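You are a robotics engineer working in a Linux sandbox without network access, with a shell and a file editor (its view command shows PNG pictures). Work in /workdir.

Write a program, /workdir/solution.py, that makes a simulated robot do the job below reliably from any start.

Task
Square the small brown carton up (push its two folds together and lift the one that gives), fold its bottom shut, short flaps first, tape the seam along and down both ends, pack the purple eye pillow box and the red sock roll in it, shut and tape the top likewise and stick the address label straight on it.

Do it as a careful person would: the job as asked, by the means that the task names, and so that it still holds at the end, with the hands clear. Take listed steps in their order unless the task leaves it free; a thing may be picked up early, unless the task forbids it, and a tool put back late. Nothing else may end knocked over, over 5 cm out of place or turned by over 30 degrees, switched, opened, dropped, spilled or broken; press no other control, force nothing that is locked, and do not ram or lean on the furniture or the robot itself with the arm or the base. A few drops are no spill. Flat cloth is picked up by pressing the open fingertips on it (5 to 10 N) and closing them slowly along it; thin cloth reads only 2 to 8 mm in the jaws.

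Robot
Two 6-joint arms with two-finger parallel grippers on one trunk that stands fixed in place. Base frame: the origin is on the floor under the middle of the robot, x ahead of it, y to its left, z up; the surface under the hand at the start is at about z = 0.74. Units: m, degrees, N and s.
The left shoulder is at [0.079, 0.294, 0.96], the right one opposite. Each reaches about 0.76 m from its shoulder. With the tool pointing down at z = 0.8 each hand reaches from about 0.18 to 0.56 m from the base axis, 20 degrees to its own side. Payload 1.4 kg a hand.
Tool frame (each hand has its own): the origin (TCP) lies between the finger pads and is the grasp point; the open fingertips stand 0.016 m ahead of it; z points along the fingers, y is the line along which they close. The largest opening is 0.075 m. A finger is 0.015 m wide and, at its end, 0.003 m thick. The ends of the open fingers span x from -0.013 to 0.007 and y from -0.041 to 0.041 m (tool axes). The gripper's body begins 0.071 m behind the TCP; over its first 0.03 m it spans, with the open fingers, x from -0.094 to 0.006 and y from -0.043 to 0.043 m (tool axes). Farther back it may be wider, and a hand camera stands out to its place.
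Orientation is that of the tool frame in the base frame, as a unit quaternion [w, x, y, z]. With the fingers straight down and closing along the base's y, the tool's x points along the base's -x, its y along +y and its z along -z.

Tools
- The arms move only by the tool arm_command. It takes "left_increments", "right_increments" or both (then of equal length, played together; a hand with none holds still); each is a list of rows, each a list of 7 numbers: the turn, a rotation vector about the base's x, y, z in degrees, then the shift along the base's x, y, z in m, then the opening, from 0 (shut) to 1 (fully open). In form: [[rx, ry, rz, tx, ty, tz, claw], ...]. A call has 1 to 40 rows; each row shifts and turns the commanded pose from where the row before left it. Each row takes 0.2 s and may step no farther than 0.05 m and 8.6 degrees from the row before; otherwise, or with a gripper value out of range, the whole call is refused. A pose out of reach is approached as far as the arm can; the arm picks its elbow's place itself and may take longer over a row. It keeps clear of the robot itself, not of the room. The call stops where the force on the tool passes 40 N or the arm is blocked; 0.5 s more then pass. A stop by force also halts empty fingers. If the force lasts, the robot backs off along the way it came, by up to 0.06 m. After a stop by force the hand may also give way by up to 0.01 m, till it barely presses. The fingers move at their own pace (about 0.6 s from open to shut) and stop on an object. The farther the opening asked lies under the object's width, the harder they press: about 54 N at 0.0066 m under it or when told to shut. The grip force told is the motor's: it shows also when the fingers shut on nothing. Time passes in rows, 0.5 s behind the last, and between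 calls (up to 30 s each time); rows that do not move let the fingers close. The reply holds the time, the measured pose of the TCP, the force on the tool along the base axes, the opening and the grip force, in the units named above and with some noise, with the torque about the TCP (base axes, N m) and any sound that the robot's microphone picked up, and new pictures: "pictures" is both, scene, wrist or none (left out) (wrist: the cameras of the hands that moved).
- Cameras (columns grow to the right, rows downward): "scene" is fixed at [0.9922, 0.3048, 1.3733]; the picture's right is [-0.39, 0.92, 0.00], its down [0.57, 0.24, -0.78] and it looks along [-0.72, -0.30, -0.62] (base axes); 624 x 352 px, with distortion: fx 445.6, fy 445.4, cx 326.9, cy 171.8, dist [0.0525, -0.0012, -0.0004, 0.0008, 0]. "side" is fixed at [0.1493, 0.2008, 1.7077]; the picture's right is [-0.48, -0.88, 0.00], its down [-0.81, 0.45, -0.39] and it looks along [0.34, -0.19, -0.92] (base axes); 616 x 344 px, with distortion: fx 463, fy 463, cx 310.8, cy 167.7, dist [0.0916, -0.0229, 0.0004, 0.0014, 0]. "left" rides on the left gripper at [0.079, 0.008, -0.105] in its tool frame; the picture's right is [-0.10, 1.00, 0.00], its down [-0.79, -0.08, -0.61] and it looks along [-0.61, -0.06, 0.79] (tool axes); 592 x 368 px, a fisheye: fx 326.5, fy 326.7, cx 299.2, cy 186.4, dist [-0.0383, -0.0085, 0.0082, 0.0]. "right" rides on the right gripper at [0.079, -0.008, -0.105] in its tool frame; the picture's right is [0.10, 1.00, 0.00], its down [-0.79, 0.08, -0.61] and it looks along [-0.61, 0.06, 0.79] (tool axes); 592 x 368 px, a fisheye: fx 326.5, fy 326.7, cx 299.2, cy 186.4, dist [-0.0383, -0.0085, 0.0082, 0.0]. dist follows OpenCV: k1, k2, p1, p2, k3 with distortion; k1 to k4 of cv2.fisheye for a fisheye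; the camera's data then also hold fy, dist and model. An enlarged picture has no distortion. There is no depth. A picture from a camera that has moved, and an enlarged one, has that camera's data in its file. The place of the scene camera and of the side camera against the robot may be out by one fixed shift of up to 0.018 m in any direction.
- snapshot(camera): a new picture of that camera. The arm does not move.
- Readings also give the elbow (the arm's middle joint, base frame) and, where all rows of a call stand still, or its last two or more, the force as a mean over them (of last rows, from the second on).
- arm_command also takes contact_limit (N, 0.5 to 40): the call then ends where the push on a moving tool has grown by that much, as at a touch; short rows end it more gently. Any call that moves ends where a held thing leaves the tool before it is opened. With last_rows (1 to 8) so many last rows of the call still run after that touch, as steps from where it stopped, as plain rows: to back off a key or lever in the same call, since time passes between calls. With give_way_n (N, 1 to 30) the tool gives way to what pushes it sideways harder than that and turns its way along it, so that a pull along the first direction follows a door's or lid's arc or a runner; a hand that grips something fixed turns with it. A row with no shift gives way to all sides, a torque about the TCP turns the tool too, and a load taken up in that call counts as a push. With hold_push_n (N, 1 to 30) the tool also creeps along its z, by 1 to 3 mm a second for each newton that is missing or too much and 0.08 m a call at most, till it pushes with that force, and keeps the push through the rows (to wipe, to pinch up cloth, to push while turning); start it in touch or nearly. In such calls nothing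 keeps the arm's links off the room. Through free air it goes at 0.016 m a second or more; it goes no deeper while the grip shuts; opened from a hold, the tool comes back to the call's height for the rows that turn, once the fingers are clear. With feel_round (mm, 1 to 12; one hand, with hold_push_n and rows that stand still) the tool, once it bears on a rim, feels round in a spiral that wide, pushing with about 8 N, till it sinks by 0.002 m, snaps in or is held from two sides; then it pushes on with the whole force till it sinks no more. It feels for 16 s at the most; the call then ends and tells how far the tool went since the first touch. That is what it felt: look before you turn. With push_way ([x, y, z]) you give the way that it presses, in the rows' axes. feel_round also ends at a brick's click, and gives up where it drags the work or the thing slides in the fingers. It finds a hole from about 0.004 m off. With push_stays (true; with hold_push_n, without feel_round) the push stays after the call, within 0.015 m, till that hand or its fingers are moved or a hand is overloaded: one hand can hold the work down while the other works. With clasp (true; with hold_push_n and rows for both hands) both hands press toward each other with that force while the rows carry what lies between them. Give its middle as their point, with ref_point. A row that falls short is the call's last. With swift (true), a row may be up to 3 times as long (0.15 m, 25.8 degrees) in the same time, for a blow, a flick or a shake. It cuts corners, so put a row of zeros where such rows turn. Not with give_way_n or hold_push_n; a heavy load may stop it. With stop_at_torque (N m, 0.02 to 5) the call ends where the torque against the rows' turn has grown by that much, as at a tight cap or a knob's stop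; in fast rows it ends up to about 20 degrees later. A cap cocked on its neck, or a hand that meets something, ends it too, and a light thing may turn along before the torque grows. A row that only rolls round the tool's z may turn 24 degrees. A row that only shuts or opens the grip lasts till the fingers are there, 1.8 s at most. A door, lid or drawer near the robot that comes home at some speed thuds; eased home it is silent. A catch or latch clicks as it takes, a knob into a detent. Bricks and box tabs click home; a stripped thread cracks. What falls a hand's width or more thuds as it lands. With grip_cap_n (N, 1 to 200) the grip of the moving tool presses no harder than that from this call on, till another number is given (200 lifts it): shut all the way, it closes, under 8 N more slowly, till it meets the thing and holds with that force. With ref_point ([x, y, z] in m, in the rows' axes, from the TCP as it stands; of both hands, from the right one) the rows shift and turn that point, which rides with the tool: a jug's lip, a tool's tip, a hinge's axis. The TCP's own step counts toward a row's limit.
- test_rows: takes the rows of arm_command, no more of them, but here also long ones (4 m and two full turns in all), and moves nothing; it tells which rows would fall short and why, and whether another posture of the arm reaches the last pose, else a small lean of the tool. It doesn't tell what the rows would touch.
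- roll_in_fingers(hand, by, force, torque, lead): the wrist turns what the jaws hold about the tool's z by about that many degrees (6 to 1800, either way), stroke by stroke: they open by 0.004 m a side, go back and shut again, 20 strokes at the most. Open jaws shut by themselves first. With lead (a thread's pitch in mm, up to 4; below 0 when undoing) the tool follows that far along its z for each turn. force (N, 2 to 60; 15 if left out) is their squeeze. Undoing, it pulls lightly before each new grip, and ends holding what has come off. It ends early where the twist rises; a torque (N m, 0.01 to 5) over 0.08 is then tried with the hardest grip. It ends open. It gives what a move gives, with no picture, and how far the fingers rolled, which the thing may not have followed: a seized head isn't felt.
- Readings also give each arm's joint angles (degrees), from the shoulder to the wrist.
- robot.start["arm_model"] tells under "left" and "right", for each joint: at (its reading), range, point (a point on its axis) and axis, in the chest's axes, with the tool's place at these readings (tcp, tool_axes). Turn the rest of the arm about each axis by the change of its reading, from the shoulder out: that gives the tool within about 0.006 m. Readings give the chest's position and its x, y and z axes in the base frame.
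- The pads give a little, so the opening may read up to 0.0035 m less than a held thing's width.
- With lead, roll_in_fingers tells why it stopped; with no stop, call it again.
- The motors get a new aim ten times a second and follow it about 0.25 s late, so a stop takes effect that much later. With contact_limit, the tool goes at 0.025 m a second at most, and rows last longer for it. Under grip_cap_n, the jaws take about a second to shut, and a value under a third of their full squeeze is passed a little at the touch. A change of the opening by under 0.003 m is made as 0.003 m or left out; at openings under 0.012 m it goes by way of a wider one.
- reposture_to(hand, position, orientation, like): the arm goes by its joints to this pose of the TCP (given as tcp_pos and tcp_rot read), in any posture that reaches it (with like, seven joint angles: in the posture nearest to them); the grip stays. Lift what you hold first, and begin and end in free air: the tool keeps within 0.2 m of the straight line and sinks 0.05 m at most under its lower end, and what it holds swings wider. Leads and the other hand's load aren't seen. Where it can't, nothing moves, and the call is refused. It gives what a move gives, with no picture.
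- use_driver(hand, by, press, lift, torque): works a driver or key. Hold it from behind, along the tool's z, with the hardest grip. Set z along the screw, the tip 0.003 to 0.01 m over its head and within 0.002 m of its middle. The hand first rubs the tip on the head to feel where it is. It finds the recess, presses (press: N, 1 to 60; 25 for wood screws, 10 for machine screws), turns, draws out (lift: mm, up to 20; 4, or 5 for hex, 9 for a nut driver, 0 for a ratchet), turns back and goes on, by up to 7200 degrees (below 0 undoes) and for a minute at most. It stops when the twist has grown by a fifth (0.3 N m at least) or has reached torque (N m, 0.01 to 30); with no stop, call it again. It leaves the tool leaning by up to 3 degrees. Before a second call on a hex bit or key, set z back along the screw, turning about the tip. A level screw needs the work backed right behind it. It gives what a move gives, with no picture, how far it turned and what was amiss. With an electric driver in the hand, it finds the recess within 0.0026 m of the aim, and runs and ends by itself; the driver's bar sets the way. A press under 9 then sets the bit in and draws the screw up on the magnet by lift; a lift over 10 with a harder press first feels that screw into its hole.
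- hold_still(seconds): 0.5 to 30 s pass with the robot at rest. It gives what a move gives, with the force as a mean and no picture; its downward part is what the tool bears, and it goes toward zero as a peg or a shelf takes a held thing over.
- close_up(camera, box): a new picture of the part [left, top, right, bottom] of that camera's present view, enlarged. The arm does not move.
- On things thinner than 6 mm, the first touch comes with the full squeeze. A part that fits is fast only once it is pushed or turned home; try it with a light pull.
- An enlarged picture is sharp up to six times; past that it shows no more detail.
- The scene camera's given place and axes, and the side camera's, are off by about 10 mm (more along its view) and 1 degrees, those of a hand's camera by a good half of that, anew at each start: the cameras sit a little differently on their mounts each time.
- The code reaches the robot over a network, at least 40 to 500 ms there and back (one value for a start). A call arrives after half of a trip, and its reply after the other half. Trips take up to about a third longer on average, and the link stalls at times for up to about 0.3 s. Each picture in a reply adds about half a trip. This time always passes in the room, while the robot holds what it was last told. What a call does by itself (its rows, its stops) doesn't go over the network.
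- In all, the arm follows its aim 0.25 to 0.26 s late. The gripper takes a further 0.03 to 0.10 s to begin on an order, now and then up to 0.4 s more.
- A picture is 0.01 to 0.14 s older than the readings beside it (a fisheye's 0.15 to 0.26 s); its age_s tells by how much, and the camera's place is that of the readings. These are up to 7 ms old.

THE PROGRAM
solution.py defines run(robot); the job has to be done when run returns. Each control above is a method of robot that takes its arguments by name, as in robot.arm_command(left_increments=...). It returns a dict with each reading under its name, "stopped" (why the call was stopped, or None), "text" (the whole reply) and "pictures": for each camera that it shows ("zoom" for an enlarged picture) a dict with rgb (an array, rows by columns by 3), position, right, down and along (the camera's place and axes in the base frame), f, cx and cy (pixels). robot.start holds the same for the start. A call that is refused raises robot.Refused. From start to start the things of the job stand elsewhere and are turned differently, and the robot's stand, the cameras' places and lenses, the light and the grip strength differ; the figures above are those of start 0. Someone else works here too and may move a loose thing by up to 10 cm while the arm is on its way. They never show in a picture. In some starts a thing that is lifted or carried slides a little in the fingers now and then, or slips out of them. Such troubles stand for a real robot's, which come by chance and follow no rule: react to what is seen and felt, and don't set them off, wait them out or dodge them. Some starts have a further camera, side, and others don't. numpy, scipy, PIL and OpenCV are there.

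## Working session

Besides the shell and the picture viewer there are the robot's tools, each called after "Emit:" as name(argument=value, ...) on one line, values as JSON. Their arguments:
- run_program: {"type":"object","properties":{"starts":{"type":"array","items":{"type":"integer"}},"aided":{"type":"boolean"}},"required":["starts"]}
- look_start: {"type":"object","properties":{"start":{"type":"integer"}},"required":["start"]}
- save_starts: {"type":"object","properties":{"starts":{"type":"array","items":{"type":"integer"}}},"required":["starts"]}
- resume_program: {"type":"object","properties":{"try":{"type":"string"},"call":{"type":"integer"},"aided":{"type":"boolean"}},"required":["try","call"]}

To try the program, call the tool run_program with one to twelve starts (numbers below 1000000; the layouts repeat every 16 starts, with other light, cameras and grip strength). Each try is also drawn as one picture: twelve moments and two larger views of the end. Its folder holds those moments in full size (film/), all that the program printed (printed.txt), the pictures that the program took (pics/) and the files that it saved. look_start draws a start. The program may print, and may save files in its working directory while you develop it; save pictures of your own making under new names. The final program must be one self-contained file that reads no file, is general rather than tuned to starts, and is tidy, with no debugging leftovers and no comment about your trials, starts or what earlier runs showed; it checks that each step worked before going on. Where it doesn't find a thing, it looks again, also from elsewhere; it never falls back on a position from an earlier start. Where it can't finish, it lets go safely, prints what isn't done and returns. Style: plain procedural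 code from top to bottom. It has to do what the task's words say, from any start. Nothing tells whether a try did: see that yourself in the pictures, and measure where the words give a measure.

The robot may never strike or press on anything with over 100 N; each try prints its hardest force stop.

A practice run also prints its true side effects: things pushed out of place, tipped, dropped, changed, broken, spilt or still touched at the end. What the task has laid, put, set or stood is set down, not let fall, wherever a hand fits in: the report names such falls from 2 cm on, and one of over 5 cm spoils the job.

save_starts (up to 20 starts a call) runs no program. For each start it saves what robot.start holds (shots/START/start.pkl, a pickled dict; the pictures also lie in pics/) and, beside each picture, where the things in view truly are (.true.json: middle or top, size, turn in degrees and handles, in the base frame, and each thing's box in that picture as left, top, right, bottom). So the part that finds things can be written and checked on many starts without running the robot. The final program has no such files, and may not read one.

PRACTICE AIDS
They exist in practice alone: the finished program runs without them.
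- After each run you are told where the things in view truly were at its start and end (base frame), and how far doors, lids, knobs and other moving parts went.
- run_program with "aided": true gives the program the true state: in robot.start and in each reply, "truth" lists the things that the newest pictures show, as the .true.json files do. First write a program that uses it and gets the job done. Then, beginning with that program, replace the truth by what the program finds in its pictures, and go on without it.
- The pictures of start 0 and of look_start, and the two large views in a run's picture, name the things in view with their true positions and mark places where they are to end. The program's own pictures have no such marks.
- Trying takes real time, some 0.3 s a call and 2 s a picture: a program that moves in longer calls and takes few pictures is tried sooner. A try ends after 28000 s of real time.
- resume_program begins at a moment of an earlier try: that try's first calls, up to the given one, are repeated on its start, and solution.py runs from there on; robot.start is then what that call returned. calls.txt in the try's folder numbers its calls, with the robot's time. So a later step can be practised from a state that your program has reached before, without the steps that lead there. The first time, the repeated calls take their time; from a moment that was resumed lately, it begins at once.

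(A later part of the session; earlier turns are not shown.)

```bash
cd /workdir; cat dev/g_flaps.py
```

```text
# ---------------------------------------------------------------- folding flaps

def upper_end():
    return int(S["carton"]["T"][2, 2] > 0)


def crease(k):
    """The frame of an upper flap's crease: x along it, y into the carton, z up."""
    F = carton_slabs(S["carton"]["T"], S["carton"]["skew"], np.zeros(8))[4 + k][0]
    inward = F[:3, 1] * np.sign((S["carton"]["T"][:3, 3] - F[:3, 3]) @ F[:3, 1])
    return pose(np.column_stack([np.cross(inward, F[:3, 2]), inward, F[:3, 2]]), apply(F, (0, 0, -FLAP / 2)))


def on_flap(angle, out, along, over):
    """A point over a flap's outer face, in its crease's frame."""
    return turn(EX, -angle) @ vec(along, -BOARD / 2 - over, out)


def flap_pair(short):
    """The upper short or long flaps, by the hand that each is nearer to."""
    pair = sorted((4 * upper_end() + int(short) + n for n in (0, 2)), key=lambda k: crease(k)[1, 3])
    return dict(right=pair[0], left=pair[1])


def scene_with(ks, angle):
    flaps = np.array(S["carton"]["flaps"], float)
    flaps[list(ks)] = angle
    return carton_slabs(S["carton"]["T"], S["carton"]["skew"], flaps)


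def shell_room(T, claw, slabs):
    """How far the hand, but for its fingers' ends, keeps from the slabs."""
    shell = hand_balls(0.075 * claw)
    shell = shell[shell[:, 2] < -0.015]
    return room(np.c_[apply(T, shell[:, :3]), shell[:, 3]], slabs)


def best_pair(options, stages):
    """Of each hand's (rating, way), the two ways that are best together and keep the arms apart at these stages."""
    found = {hand: sorted(o, key=lambda f: -f[0])[:40] for hand, o in options.items()}
    balls = {hand: [[arm_at(hand, way(s)[0]) for s in stages] for _, way in found[hand]] for hand in SIGN}
    best = (-0.3, None)
    for (i, (a, left)), (j, (b, right)) in itertools.product(enumerate(found["left"]), enumerate(found["right"])):
        if min(a, b) + 0.1 * (a + b) > best[0]:
            between_arms = min(apart(p, q) for p, q in zip(balls["left"][i], balls["right"][j]))
            best = max(best, (min(a, b, between_arms / 0.025) + 0.1 * (a + b), dict(left=left, right=right)), key=lambda o: o[0])
    print("  rated", round(best[0], 2))  # dev
    if best[1] is None:
        raise Trouble("the hands cannot reach the flaps")
    return best[1]


def short_ways(hand, k, last):
    """Ways for the open hand to fold a short flap with one finger and then squeeze it towards its wall."""
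    C, ways, angles = crease(k), [], (0, 45, 90, max(last, 120))
    others = [slab for n, slab in enumerate(S["things"]["carton"]) if n in (0, 2) or n >= 4 and n % 2 == 0]
    for roll, along, lean, first, final in itertools.product((1, -1), np.arange(-0.045, 0.046, 0.015), range(-30, 31, 10), (-15, 0, 20, 40), (0, 12)):
        def way(angle, over=0.0, how=(roll, along, lean, first, final)):
            roll, along, lean, first, final = how
            p = on_flap(angle, 0.05, along, over + 0.002)
            R = turn(EX, np.interp(angle, (0, 110), (first, final))) @ turn(EY, lean) @ aim(-EZ, roll * EX)
            width = min(0.075, p[1] + 0.003 + over + max(0, 130 - angle) * 0.0008)
            return C @ at_tip(R, p, (0, -roll * (width / 2 + 0.0015), 0.014)), width / 0.075
        if min(joints(hand, way(*stage)[0])[1] for stage in ((0, 0.022), (angles[-1], 0), (60, 0.02))) > 5:
            free = min(shell_room(*way(a), others) for a in angles[2:])
            if free > -0.004:
                rating = min(ease(hand, [way(a)[0] for a in angles], ("carton", "arm")), (free + 0.005) / 0.01)
                ways.append((rating - abs(first) / 300 - abs(lean) / 300 - final / 60, way))
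    return ways


def long_ways(hand, k, pair, along):
    """Ways for the fingers to fold a long flap, touching it at this place along the seam.

    They are shut, but for the right hand's at the bottom: it folds with one finger, and the other ends behind the wall.
    """
    C, ways, angles = crease(k), [], (0, 30, 60, 90)
    along *= C[:3, 0] @ seam()[:3, 0]
    scenes = [scene_with(pair.values(), a) for a in angles]
    astride = hand == "right" and not upper_end()
    radii = (0.055, 0.052, 0.044) if upper_end() else (0.058, 0.058, 0.056) if astride else (0.055, 0.05, 0.04)
    for roll, lean, first in itertools.product(range(0, 360, 180 if astride else 30), range(-45, 46, 15), (10, 25, 40, 55)):
        def way(angle, over=0.0, claw=float(astride), how=(roll, lean, first)):
            roll, lean, first = how
            last = (25 if astride else 12, np.clip(lean, -18, 18)) if upper_end() or astride else (first - np.clip(first - 20, 0, 20), lean)
            R = turn(EX, np.interp(angle, (0, 90), (first, last[0]))) @ turn(EY, np.interp(angle, (30, 90), (lean, last[1])))
            finger = TIP - 0.0375 * claw * math.cos(math.radians(roll)) * EY
            touch = on_flap(angle, np.interp(angle, (0, 50, 90), radii), along, over + 0.004)
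            return C @ at_tip(R @ turn(EZ, roll) @ aim(-EZ, EX), touch, finger), claw
        if min(joints(hand, way(*stage)[0])[1] for stage in ((0, 0.02), (90, 0), (40, 0.02))) > 6:
            free = min(shell_room(*way(a), scene) for a, scene in zip(angles, scenes))
            if free > 0.001:
                ways.append((min(ease(hand, [way(a)[0] for a in angles], ("carton", "arm")), free / 0.012) - abs(lean) / 200, way))
    return ways


def hold_way(folding):
    """A way for the right hand to come down astride its long flap, one finger on a short flap and one behind the wall."""
    F, best = seam(), (-0.3, None)
    left = np.vstack([arm_at("left", folding(a)[0]) for a in (0, 45, 90)])
    for roll, lean, ahead in itertools.product((1, -1), (2, 6, 10, 14), (5, 0, -5)):
        def way(rise, slack=0.0, how=(roll, lean, ahead)):
            R = turn(EX, -how[1]) @ aim(-EZ, how[0] * EX) @ turn(EY, -how[2])
            inner = vec(-0.055, WIDTH / 2 + BOARD - 0.044 - slack, rise - 0.011)
            return F @ at_tip(R, inner, vec(0, how[0] * (0.0225 + slack), 0.016)), (0.045 + 2 * slack) / 0.075
        rating = min(ease("right", [way(rise)[0] for rise in (0, 0.104)], ("carton", "arm")),
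                     apart(left, arm_at("right", way(0)[0])) / 0.025, 0.7)
        best = max(best, (rating - lean / 100 + (ahead - 5) / 50, way), key=lambda b: b[0])
    print("  rated hold", round(best[0], 2))  # dev
    if best[1] is None:
        raise Trouble("the right hand cannot hold the carton")
    return best[1]


def follow(ways, stages, gain=0.9, **options):
    """Leads the hands through stages of their ways, with the aims running ahead by what the soft joints trail."""
    for stage in stages:
        aims = {h: way(*np.atleast_1d(stage)) for h, way in ways.items()}
        mend(ways, gain)
        move({h: a[0] for h, a in aims.items()}, {h: a[1] for h, a in aims.items()}, step=0.008, **options)


def come_to(ways, *stage):
    for hand, way in ways.items():
        travel(hand, *way(*stage))
    settle({hand: way(*stage)[0] for hand, way in ways.items()})


def drifted(ways, drift):
    return {h: lambda *stage, way=way: (shifted(way(*stage)[0], drift), way(*stage)[1]) for h, way in ways.items()}


def fold_short(last):
    """Folds the short flaps, each as far as last tells for its hand."""
    pair = flap_pair(True)
    S["claw"].update(left=1.0, right=1.0)
    ways = best_pair({h: short_ways(h, k, last[h]) for h, k in pair.items()}, (45, 90, 120))
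    ways = {h: lambda angle, over=0.0, way=way, h=h: way(min(angle, last[h]), over) for h, way in ways.items()}
    come_to(ways, 0, 0.022)
    most = max(last.values())
    follow(ways, np.linspace(0, most, round(most / 9)))
    follow(ways, [most], wait=15)
    relax(ways)
    for angle in (130, 105, 80):
        move({h: way(angle, 0.004)[0] for h, way in ways.items()}, {h: way(angle, 0.004)[1] for h, way in ways.items()})
    move({h: way(60, 0.02)[0] for h, way in ways.items()})
    S["carton"]["flaps"][list(pair.values())] = 90
    note_carton()
    see_carton(loose=not upper_end(), free=list(pair.values()))


def inner_finger(hand):
    """The end of the finger that is nearer to the seam, in the tool's frame."""
    return min((TIP + s * 0.0375 * S["claw"][hand] * EY for s in (1, -1)), key=lambda p: abs(apply(inv(seam()) @ tool(hand), p)[1]))


def turn_flap(hand, way, staying=None):
    """Turns a long flap down with a force that grows with the lag; a staying hand, with its own push, takes it up sideways."""
    C, force, wanted = crease(flap_pair(False)[hand]), 1.0, 12.0
    own = staying and S["push"][staying][1]
    if staying:
        anchor(staying)
    for _ in range(20):
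        _, inward, up = apply(inv(C) @ tool(hand), inner_finger(hand))
        angle = max(0.0, math.degrees(math.atan2(inward, up)) + 6)
        if angle > 80 or angle > 65 and force == 14:
            return
        force, wanted = np.clip(force + 0.14 * (wanted - angle), 1, 14), np.clip(angle + 12, wanted, 90)
        push(hand, force * C[:3, :3] @ turn(EX, -angle - 3) @ EY, inner_finger(hand))
        if staying:
            push(staying, own - S["push"][hand][1] * (1.1, 1.1, 0), inner_finger(staying))
        move({h: S["goal"][h] for h in [staying] if h} | {hand: way(wanted)[0]}, step=0.008)
        trace_fold((round(angle), round(wanted), round(float(force), 1)), SIGN if staying else [hand])  # dev
        mend(SIGN if staying else [hand], 0.5)
    raise Trouble("a long flap jams")


def fold_long():
    """Folds the long flaps in turn, while the other hand keeps the light carton from sliding.

    At the bottom the left hand stands against its own flap for the first one, nearer to the crease. On top, where the
    contents keep a short flap from resting level, the right hand holds that down. The first flap is pressed for the second.
    """
    pair, flaps = flap_pair(False), S["carton"]["flaps"]
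    fresh = max(flaps[list(pair.values())]) < 25
    first = "right" if not upper_end() else "left" if fresh else max(pair, key=lambda h: flaps[pair[h]])
    second = OTHER[first]
    S["claw"].update(left=0.0, right=float(not upper_end()))
    ways = best_pair({h: long_ways(h, k, pair, -0.045 * upper_end()) for h, k in pair.items()}, (45, 90))
    holding = {"right": hold_way(ways["left"])} if upper_end() and first == "left" else None

    def press(hands, on_top, on_flaps, wait=0):
        """Presses more lightly while the carton stands on its open flaps, which would buckle."""
        for h in hands:
            push(h, -(on_top if upper_end() else on_flaps) * EZ, inner_finger(h))
        move({h: S["goal"][h] for h in hands}, wait=wait)
        trace_fold(("press", on_top), hands)  # dev

    if holding:
        travel("left", rest_pose("left"))
        come_to(holding, 0.104, 0.008)
        follow(holding, [(rise, 0.008) for rise in (0.075, 0.05, 0.03, 0.015, 0.006)] + [(0, 0.004), (0, 0)])
        push("right", -5 * EZ)
        move({"right": S["goal"]["right"]})
        drift = (tip("right") - apply(S["goal"]["right"], TIP)) * (1, 1, 0)
        ways, holding = drifted(ways, drift), drifted(holding, drift)
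        S["carton"]["T"] = shifted(S["carton"]["T"], drift)
        trace_fold(drift.round(3), holding)  # dev
        come_to({first: ways[first]}, 0, 0.02)
        follow({first: ways[first]}, [0])
    else:
        come_to(ways, 0, 0.02)
        move({first: ways[first](0)[0], second: shifted(ways[second](0)[0], -0.012 * EZ)}, step=0.008)
    turn_flap(first, ways[first], second if holding or fresh else None)
    flaps[[*flap_pair(True).values(), pair[first]]] = 90
    note_carton()
    push(second)
    move({first: ways[first](90)[0], second: S["goal"][second]}, step=0.008)
    press([first], 12, 9)
    if holding:
        relax(holding)
        follow(holding, [(0.006, 0.008), (0.055, 0.008), (0.104, 0.008)], 0)
        come_to({second: ways[second]}, 0, 0.02)
    else:
        claw = 0.0 if upper_end() else 0.56
        move({first: ways[first](90, 0, claw)[0], second: ways[second](0, 0.01)[0]}, {first: claw}, step=0.008, wait=2)
    follow({second: ways[second]}, [0])
    press([first], 19, 10.5)
    turn_flap(second, ways[second], first)
    move({second: ways[second](90)[0]}, step=0.008)
    press(SIGN, 14, 11, 8)
    relax(ways)
    move({h: tool(h) for h in SIGN})
    trace_fold("off", SIGN)  # dev
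    for stage in ((70, 0.005), (40, 0.02)):
        move({h: way(*stage)[0] for h, way in ways.items()}, {h: way(*stage)[1] for h, way in ways.items()})
    flaps[[*flap_pair(True).values(), *pair.values()]] = 90, 90, 90 - S["spring"], 90 - S["spring"]
    note_carton()
    see_carton(loose=not upper_end(), free=list(pair.values()))


def shut_end():
    """Folds the upper short flaps far enough for them to rest level, then the long ones over them."""
    short, long = list(flap_pair(True).values()), list(flap_pair(False).values())
    see_carton(loose=not upper_end(), free=long + short)
    bring(*S["places"]["packing" if upper_end() else "standing"], near=0.035 if upper_end() else 0.055, straight=8)
    last = float(np.clip(92 + 1.32 * S["spring"], 105, 154))
    if max(S["carton"]["flaps"][long]) < 20 and min(S["carton"]["flaps"][short]) < 88:
        fold_short(dict(left=last, right=min(last, 128) if upper_end() else last))
        if min(S["carton"]["flaps"][short]) < 65:
            raise Trouble("the short flaps do not stay down")
    fold_long()
    if min(S["carton"]["flaps"][long]) < 28:
        raise Trouble("the long flaps do not stay over the short ones")
```

```bash
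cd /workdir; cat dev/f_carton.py
```

```text
# ---------------------------------------------------------------- handling the carton

def note_carton(T=None, skew=None, flaps=None):
    carton = S.setdefault("carton", {})
    carton.update({k: v for k, v in dict(T=T, skew=skew, flaps=flaps).items() if v is not None})
    S["things"]["carton"] = carton_slabs(carton["T"], carton["skew"], carton["flaps"])


def tip(hand):
    return apply(tool(hand), TIP)


def wall_way(T, hand, lean):
    """For a hand at its side of the lying carton: its poses with the fingertip on a circle round the lower fold there."""
    s, across, ahead = SIGN[hand], T[:3, 0], T[:3, 2]
    hinge = apply(T, (s * LENGTH / 2, 0, -0.005)) * (1, 1, 0) + (TABLE + 0.002) * EZ
    points = [(0, 0.166, 0.01), (45, 0.138), (90, 0.138), (135, 0.138)] if lean == 1 else [(0, 0.012, 0.01)]
    ways = []
    for forward in (0, 0.15, 0.3, 0.45, 0.6, 0.8):
        def way(angle, radius, rise=0.0, R=aim(-s * across * lean - EZ + ahead * forward, -ahead)):
            return at_tip(R, hinge + radius * (s * across * math.cos(math.radians(angle)) + EZ * math.sin(math.radians(angle))) + rise * EZ)
        ways.append((min(0.7, ease(hand, [way(*p) for p in points], ("carton", "table", "arm", "box", "sock", "gun"))) - forward / 10, way))
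    return max(ways, key=lambda w: w[0])


def bend_walls(most, rest):
    """Pushes the carton's two outer folds together and lifts the one that gives, till the short walls lean over by most.

    One hand stands on the table behind the lower fold; the other has the upper fold between its fingertips.
    """
    T, skew = S["carton"]["T"], S["carton"]["skew"]
    hand, angle = ("right", skew) if skew < 90 else ("left", 180 - skew)
    stop, inward, flat = OTHER[hand], -SIGN[hand] * T[:3, 0], skew < 10
    way = wall_way(T, hand, 1)[1]
    aims = {stop: wall_way(T, stop, 0.7)[1](0, 0.011, 0.01), hand: way(0, 0.164, 0.012) if flat else backed(way(angle, 0.151), 0.022)}
    travel(stop, shifted(aims[stop], 0.08 * EZ + 0.015 * inward), 0.0)
    travel(hand, shifted(aims[hand], 0.05 * EZ - 0.015 * inward), 0.09 if flat else 0.25)
    move(aims)
    settle(aims)
    push(stop, -5 * EZ)
    push(hand, -2 * EZ * flat)
    move({stop: shifted(aims[stop], -0.013 * EZ), hand: shifted(aims[hand], -0.013 * EZ) if flat else way(angle, 0.146)}, step=0.005)
    aims = {h: shifted(A, (tool(h) - A)[2, 3] * EZ) for h, A in aims.items()}

    def squeeze(force, target, step):
        push(stop, -5 * EZ - force * inward)
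        push(hand, force * inward)
        move({stop: aims[stop], hand: target}, step=step, wait=1)

    if flat:
        for far, rise, force in ((0, 0.001, 0), (0.025, 0.001, 0), (0.028, 0.002, 5), (0.03, 0.02, 9), (0.035, 0.045, 12), (0.045, 0.06, 14)):
            squeeze(force, shifted(aims[hand], far * inward + rise * EZ), 0.005)
    else:
        squeeze(3, shifted(way(angle, 0.146), 0.012 * inward), 0.005)
    T = shifted(T, inward * ((tip(stop) - T[:3, 3]) @ inward - LENGTH / 2 - 0.003))
    way = wall_way(T, hand, 1)[1]
    for a in np.linspace(45 if flat else angle + 8, 98, 5):
        squeeze(np.interp(a, (30, 60, 100), (12, 6, 2)), way(a, 0.138), 0.008)
    push(stop)
    push(hand, -2.5 * EZ * (not flat))
    move({stop: [shifted(aims[stop], out * inward + up * EZ) for out, up in ((0.01, 0.04), (0.09, 0.17))], hand: S["goal"][hand]})
    move({hand: [way(a, 0.138) for a in np.linspace(98, most, round((most - 98) / 6) + 2)]}, step=0.01, wait=36)
    folds(most)  # dev
    move({hand: [way(a, 0.14) for a in np.linspace(most, rest, 8)]}, step=0.012)
    push(hand)
    move({hand: [way(rest - a, 0.152, 0.008) for a in (4, 14, 24)]}, step=0.012)
    move({hand: shifted(S["goal"][hand], 0.03 * EZ - 0.04 * inward)})
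    note_carton(T, 70 if flat else 90)


def square_up():
    """Opens the flat carton, and bends its walls on, or back, till they rest square; notes how far the card springs back."""
    most, spring = 104, 42
    for k in range(7):
        onward = S["carton"]["skew"] < 90
        bend_walls(most, most - spring)
        see_carton(loose=True)
        skew = S["carton"]["skew"]
        if skew > 10:
            spring = most - (skew if onward else 180 - skew)
            S["spring"] = max(S.get("spring", 0), spring)
            most = float(np.clip(90 + spring, 100, 138))
        if 87 - k / 2 < skew < 98:
            return
    raise Trouble("the carton does not stay square")


def flap_grip(flap, side, slant, roll):
    """The tool's pose, in the carton's frame, with this open flap between the jaws."""
    z = turn(EY, slant) @ -EZ
    return flap[0] @ pose(aim(z, roll * np.cross(EY, z)), (side, 0, 0.008))


def heading(R):
    """How far the carton's length is turned from across the robot."""
    return math.degrees(math.atan2(-R[0, 0] * np.sign(R[1, 0]), abs(R[1, 0])))


def carton_corners(T):
    return np.vstack([box_corners(slab) for slab in carton_slabs(T, 90, S["carton"]["flaps"])])


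def tilted(T, degrees):
    """The resting carton tipped over its far edge, or, below 0, over its near one."""
    ahead = turn(EZ, heading(T)) @ EX
    edge = T[:3, 3] * (1, 1, 0) + TABLE * EZ + ahead * np.sign(degrees) * ((carton_corners(T) - T[:3, 3]) @ ahead * np.sign(degrees)).max()
    return pose(np.eye(3), edge) @ pose(turn(np.cross(EZ, ahead), degrees), (0, 0, 0)) @ pose(np.eye(3), -edge) @ T


def through_air(A, B):
    """The carton's poses from A to B, lifted clear of the table in between."""
    n = max(2, math.ceil(gap(A, B)[1] / 15))
    way = []
    for t in np.linspace(0, 1, n + 1):
        level = between(turn_about(A, -heading(A)), turn_about(B, -heading(B)), t)
        T = turn_about(level, heading(A) + t * (heading(B) - heading(A)))
        way.append(shifted(resting(T[:3, :3], *T[:2, 3]), 0.035 * EZ))
    return [A] + way + [B]


def turn_about(T, yaw):
    return pose(turn(EZ, yaw) @ T[:3, :3], T[:3, 3])


def plan_stand_up(ends):
    """The hand and its poses that best stand the lying carton up by its upper flap, at one of the ends."""
    A, things, claws = S["carton"]["T"], dict(S["things"]), dict(S["claw"])
    k = 4 * int(A[0, 2] < 0) + 2 * int(A[2, 1] > 0)
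    S["things"]["carton"] = [slab for n, slab in enumerate(things["carton"]) if n != 4 + k]
    S["claw"].update(left=1.0, right=1.0)
    square = turn(EY, 90) @ turn_about(A, -heading(A))[:3, :3].round()
    best = (-1, None, None, None, None)
    for pitch in (18, 26, 34):
        arc = [tilted(A, a) for a in np.linspace(0.01, pitch, 4)]
        ways = []
        for (yaw, x, y), worth in ends:
            B = resting(turn(EZ, yaw) @ square, x, y)
            way = through_air(arc[-1], B)
            if min(carton_room(T) for T in arc[2:] + way + [B]) > 0.01:
                ways.append((way, B, worth))
        for hand, slant, roll, side in itertools.product(SIGN, range(-60, 61, 15), (1, -1), (-0.035, 0, 0.035)):
            K = flap_grip(carton_slabs(np.eye(4), 90, np.zeros(8))[4 + k], side, slant, roll)
            held, rim = arc[-1] @ K, apply(K, (0, 0, -0.03 / math.cos(math.radians(slant))))
            up = held[:3, 1] * np.sign(held[2, 1])
            hook = [shifted(held, apply(T, rim) - apply(arc[-1], rim) + up * rise) for T, rise in zip(arc, (0.015, 0.03, 0.03, 0.03))]
            hook = [backed(hook[0], 0.075)] + hook
            start = ease(hand, hook[:2], ("arm",)) - pitch / 300
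            for way, B, worth in ways:
                if start + worth > best[0] and joints(hand, B @ K)[1] > 6:
                    poses = [T @ K for T in way]
                    rating = min(start, ease(hand, hook[2:] + poses + [backed(B @ K, 0.06)], ("carton", "arm"))) + worth
                    if rating > best[0]: S["how"] = slant, roll, side, pitch  # dev
                    best = max(best, (rating, hand, hook, poses, B), key=lambda b: b[0])
    S["things"], S["claw"] = things, claws
    return best


def lay_ready(ends):
    """Slides the lying carton to where a hand can best stand it up."""
    A, foot, rated = S["carton"]["T"], footing(), []
    for place in itertools.product(S["places"]["packing"][0] + vec(-0.02, 0.015), (-0.02, 0.03), (0, 15)):
        note_carton(on_table(*place) @ inv(foot) @ A)
        rated.append((plan_stand_up(ends)[0], place))
    note_carton(A)
    print("lay ready", max(rated))  # dev
    bring(*max(rated)[1], near=0.02, straight=5)


def stand_up(x, y, yaw, loose):
    """Stands the lying carton up by its upper flap, with that end on top, at about this place."""
    ends = [((yaw, x, y), 0), ((yaw + 2, x, y + 0.025), -0.15)]
    for _ in range(3):
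        plan = plan_stand_up(ends)
        if plan[0] < -0.1:
            lay_ready(ends)
            plan = plan_stand_up(ends)
        A, (rating, hand, hook, poses, B) = S["carton"]["T"], plan
        print("stand up", round(rating, 2), hand, S.get("how"), B is not None and B[:3, 3])  # dev
        if rating < -0.3:
            raise Trouble("no hand can stand the carton up")
        travel(OTHER[hand], rest_pose(OTHER[hand]))
        travel(hand, hook[0], 1.0, exact=True)
        move({hand: hook[1]}, step=0.01)
        move({hand: hook[2:]}, step=0.01)
        move({hand: poses[0]}, {hand: 0.0}, step=0.01, wait=2)
        move({hand: poses[1:]}, step=0.012, wait=1)
        move({}, {hand: 0.6}, wait=2)
        move({hand: backed(poses[-1], 0.07)})
        note_carton(B)
        if see_carton(B, A, shifted(turn_about(A, heading(B) - heading(A)), (B - A)[:3, 3] * (1, 1, 0)), loose=loose) == 0:
            return
    raise Trouble("the carton does not stand up")


def carton_room(T):
    """How far the carton, at this pose, keeps from the other things."""
    points = np.vstack([box_corners(slab) for slab in carton_slabs(T, 90, S["carton"]["flaps"])])
    return room(np.c_[points, np.zeros(len(points))], [s for name, thing in S["things"].items() if name != "carton" for s in thing])


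def resting(R, x, y):
    """The carton's pose on the table at x, y, turned so."""
    corners = np.vstack([box_corners(slab) for slab in carton_slabs(pose(R, (0, 0, 0)), 90, S["carton"]["flaps"])])
    return pose(R, (x, y, TABLE - corners[:, 2].min()))


def middle():
    return np.mean([slab[0][:3, 3] for slab in S["things"]["carton"][:4]], 0)


def on_table(x, y, yaw):
    return pose(turn(EZ, yaw), (x, y, TABLE))


def footing():
    """The level frame under the middle of the carton, with y along its length."""
    return on_table(*middle()[:2], heading(S["carton"]["T"]))


def places_between(A, B):
    return [between(A, B, t) for t in np.linspace(0, 1, math.ceil(max(gap(A, B)[0] / 0.025, gap(A, B)[1] / 8, 1)) + 1)]


def slide_way(hand, places, flat):
    """A fingertip's poses as the carton goes through these places, with one clear of it before and after; the hand may turn meanwhile."""
    s = SIGN[hand]

    def finger(place, how, off=0.0):
        lean, forward, roll = how
        z = vec(forward, -s * lean, -1)
        if flat:
            return place @ at_tip(turn(z, roll) @ aim(z, -EX), (0, s * 0.11, 0.011 + off), vec(0, 0, 0.016))
        spot = (0, s * (LENGTH / 2 + BOARD + off), middle()[2] - TABLE + HEIGHT / 2 - 0.03)
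        return place @ at_tip(turn(z, roll) @ aim(z, -s * EY), spot, vec(0.006 * math.cos(math.radians(roll)) - 0.001, 0, 0.015))

    def rate(poses):
        return min(ease(hand, poses), 0.7)

    hows = itertools.product((0, 0.2) if flat else (0.25, 0.45, 0.7, 1.0, 1.4), (-0.3, 0, 0.3, 0.6), range(-180, 180, 20))
    hows = np.array([how for how in hows if flat or abs(how[2]) <= 60 or shell_room(finger(places[0], how), 0, S["things"]["carton"]) > 0.001])
    first, last = (np.array([rate([finger(P, how, off) for off in (0, 0.018)]) for how in hows]) for P in (places[0], places[-1]))
    change = (hows - hows[:, None] + 180) % 360 - 180
    worth = hows[:, 0] / 20 - np.abs(hows[:, 1:]) @ (1 / 20, 1 / 1500)
    worth = worth[:, None] + worth - np.abs(change) @ (0.3, 0.2, 1 / 300)
    best = (-0.3, None)
    for k in np.argsort(-(np.minimum.outer(first, last) + worth), axis=None)[:25]:
        i, j = divmod(k, len(hows))
        way = [finger(P, hows[i] + t * change[i, j]) for P, t in zip(places, np.linspace(0, 1, len(places)))]
        way = [finger(places[0], hows[i], 0.018)] + way + [finger(places[-1], hows[j], 0.018)]
        rating = rate(way[::2] + way[-1:])
        best = max(best, (rating + (worth[i, j] + 0.2) * (rating > -0.3), way), key=lambda b: b[0])
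    if best[0] < 0.4: print("  slide", hand, round(best[0], 2))  # dev
    return best[1]


def slide(x, y, yaw):
    """Slides the carton to this place: if it is flat with the fingertips on it, else with a clasp on its short walls.

    It goes the last part of the way along its length, which lines it up between the fingers.
    """
    flat, taped, A, B = S["carton"]["skew"] < 25, S["carton"]["flaps"][0] > 89, footing(), on_table(x, y, yaw)
    corner = shifted(B, math.copysign(0.03 * (not flat), (A - B)[:3, 3] @ B[:3, 1]) * B[:3, 1])
    places = places_between(A, corner) + places_between(corner, B)[1:]
    claws, S["claw"] = S["claw"], dict(left=0.0, right=0.0)
    ways, S["claw"] = {hand: slide_way(hand, places, flat) for hand in SIGN}, claws
    if None in ways.values():
        raise Trouble("the hands cannot slide the carton")
    for hand, way in ways.items():
        travel(hand, raised(hand, way[0], 0.04), 0.0)
    move({hand: way[0] for hand, way in ways.items()})
    settle({hand: way[0] for hand, way in ways.items()})
    move({hand: way[1] for hand, way in ways.items()}, step=0.008)
    for k, T in enumerate(places + places[-1:]):
        for hand, s in SIGN.items():
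            push(hand, -(7.5 if taped else 4.5) * (EZ if flat else s * T[:3, 1]))
        mend(SIGN, 0.7 * (k > 0))
        move({hand: way[min(k, len(places) - 1) + 1] for hand, way in ways.items()}, step=0.01)
    for hand in SIGN:
        push(hand)
    move({hand: way[-2:] for hand, way in ways.items()}, step=0.008)
    move({hand: raised(hand, way[-1], 0.04) for hand, way in ways.items()})
    note_carton(places[-1] @ inv(places[0]) @ S["carton"]["T"])


def lift_over(x, y, yaw):
    """Takes the standing carton by an open long flap and sets it down at this place."""
    A, foot, things, best = S["carton"]["T"], footing(), dict(S["things"]), (-0.3, None, None)
    way = [P @ inv(foot) @ A for P in places_between(foot, on_table(x, y, yaw))]
    way = [A] + [shifted(T, 0.02 * EZ) for T in way] + way[-1:]
    withdraw()
    for k in flap_pair(False).values():
        S["things"]["carton"] = [slab for n, slab in enumerate(things["carton"]) if n != 4 + k]
        for hand, slant, roll in itertools.product(SIGN, range(-45, 46, 15), (1, -1)):
            K = flap_grip(carton_slabs(np.eye(4), S["carton"]["skew"], S["carton"]["flaps"])[4 + k], 0, slant, roll)
            poses = [backed(A @ K, 0.065)] + [T @ K for T in way] + [backed(way[-1] @ K, 0.065)]
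            rating = min(ease(hand, poses[:1]), ease(hand, poses[1:], ("carton", "arm")), 0.7) - abs(slant) / 300
            best = max(best, (rating, hand, poses), key=lambda b: b[0])
    S["things"], (rating, hand, poses) = things, best
    print("  lift over", round(rating, 2), hand)  # dev
    if hand is None:
        return slide(x, y, yaw)
    travel(hand, poses[0], 0.6, exact=True)
    move({hand: poses[1]}, step=0.01)
    move({}, {hand: 0.0}, wait=3, grip_cap_n=200)
    move({hand: poses[2:-1]}, step=0.01, wait=1)
    move({}, {hand: 0.6}, wait=2)
    move({hand: poses[-1]})
    note_carton(way[-1])


def bring(x, y, yaw, near=0.012, straight=2.5, suits=lambda: False):
    """Moves the carton till it is seen at this place, or at one that suits as well; a clasp would skew it while both ends are open."""
    for _ in range(3):
        far, turned = gap(footing(), on_table(x, y, yaw))
        if far < near and turned < straight or suits():
            return
        before = S["carton"]["T"]
        (lift_over if before[2, 2] < -0.5 and S["carton"]["flaps"][[0, 2]].max() < 20 else slide)(x, y, yaw)
        see_carton(S["carton"]["T"], before, loose=S["carton"]["skew"] > 25 and S["carton"]["flaps"][0] < 89)


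def plan_roll(A, back):
    """The carton's poses as it rolls over its far edge and slides back, and both hands' poses on its short walls."""
    ahead, across = turn(EZ, heading(A)) @ EX, turn(EZ, heading(A)) @ EY
    tilts = np.linspace(0.01, 90, 10)
    way = [shifted(tilted(A, a), -ahead * back * np.interp(a, (0, 40, 70, 90), (0, 0.65, 0.65, 1))) for a in tilts]
    worst, plan = min(carton_room(T) for T in way[3:]) / 0.02, {}
    for hand, s in SIGN.items():
        spot = apply(inv(A), A[:3, 3] + s * across * (LENGTH / 2 + BOARD) - 0.05 * ahead + (HEIGHT / 2 - 0.025) * EZ)
        options = []
        for lean, dip, roll in itertools.product((8, 12, 16, 20, 24), (0, 20, 40, 60), range(-120, 1, 20)):
            side = turn(across, dip) @ ahead
            z = side * math.sin(math.radians(lean)) - s * across * math.cos(math.radians(lean))
            poses = [at_tip(turn(s * -z, a - 45 + roll) @ aim(z, -side), apply(T, spot), vec(0, 0, 0.016)) for a, T in zip(tilts, way)]
            clear = [shifted(T, 0.025 * s * across) for T in (poses[0], poses[-1])]
            rating = ease(hand, [clear[0], *poses[::3], clear[1]], ("carton", "arm"))
            options.append((min(rating, 0.3 + rating / 10) - lean / 60 + 0.3 - abs(roll) / 1500, [clear[0], *poses, clear[1]]))
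        rating, plan[hand] = max(options, key=lambda o: o[0])
        worst = min(worst, rating)
    return worst, way, plan


def roll_over():
    """Clasps the standing carton by its short walls and lays it down away from the robot."""
    S["claw"].update(left=0.0, right=0.0)
    rating, way, plan = max((plan_roll(S["carton"]["T"], back) for back in (0.16, 0.14, 0.18)), key=lambda p: p[0])
    print("roll", round(rating, 2), way[-1][:3, 3])  # dev
    if rating < -0.3:
        raise Trouble("the hands cannot roll the carton over")
    across = turn(EZ, heading(way[0])) @ EY
    for hand, poses in plan.items():
        travel(hand, poses[0], 0.0)
    settle({hand: poses[0] for hand, poses in plan.items()})
    move({hand: poses[1] for hand, poses in plan.items()}, step=0.006)
    for hand, s in SIGN.items():
        push(hand, -6 * s * across)
    move({hand: poses[1] for hand, poses in plan.items()}, wait=2)
    for k in range(2, len(way) + 1):
        move({hand: shifted(poses[k], 0.005 * EZ * (k < len(way))) for hand, poses in plan.items()}, step=0.012)
    for hand in SIGN:
        push(hand)
    move({hand: poses[-2:] for hand, poses in plan.items()}, step=0.008)
    note_carton(way[-1])
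    if see_carton(way[-1], way[0]):
        raise Trouble("the carton has not rolled over")


def turn_over():
    """Turns the carton from standing on its open flaps to standing on its taped bottom."""
    if S["carton"]["T"][2, 2] < -0.5:
        bring(*S["places"]["rolling"], near=0.02, straight=5)
        roll_over()
    if S["carton"]["T"][2, 2] < 0.5:
        stand_up(*S["places"]["packing"], loose=False)
```

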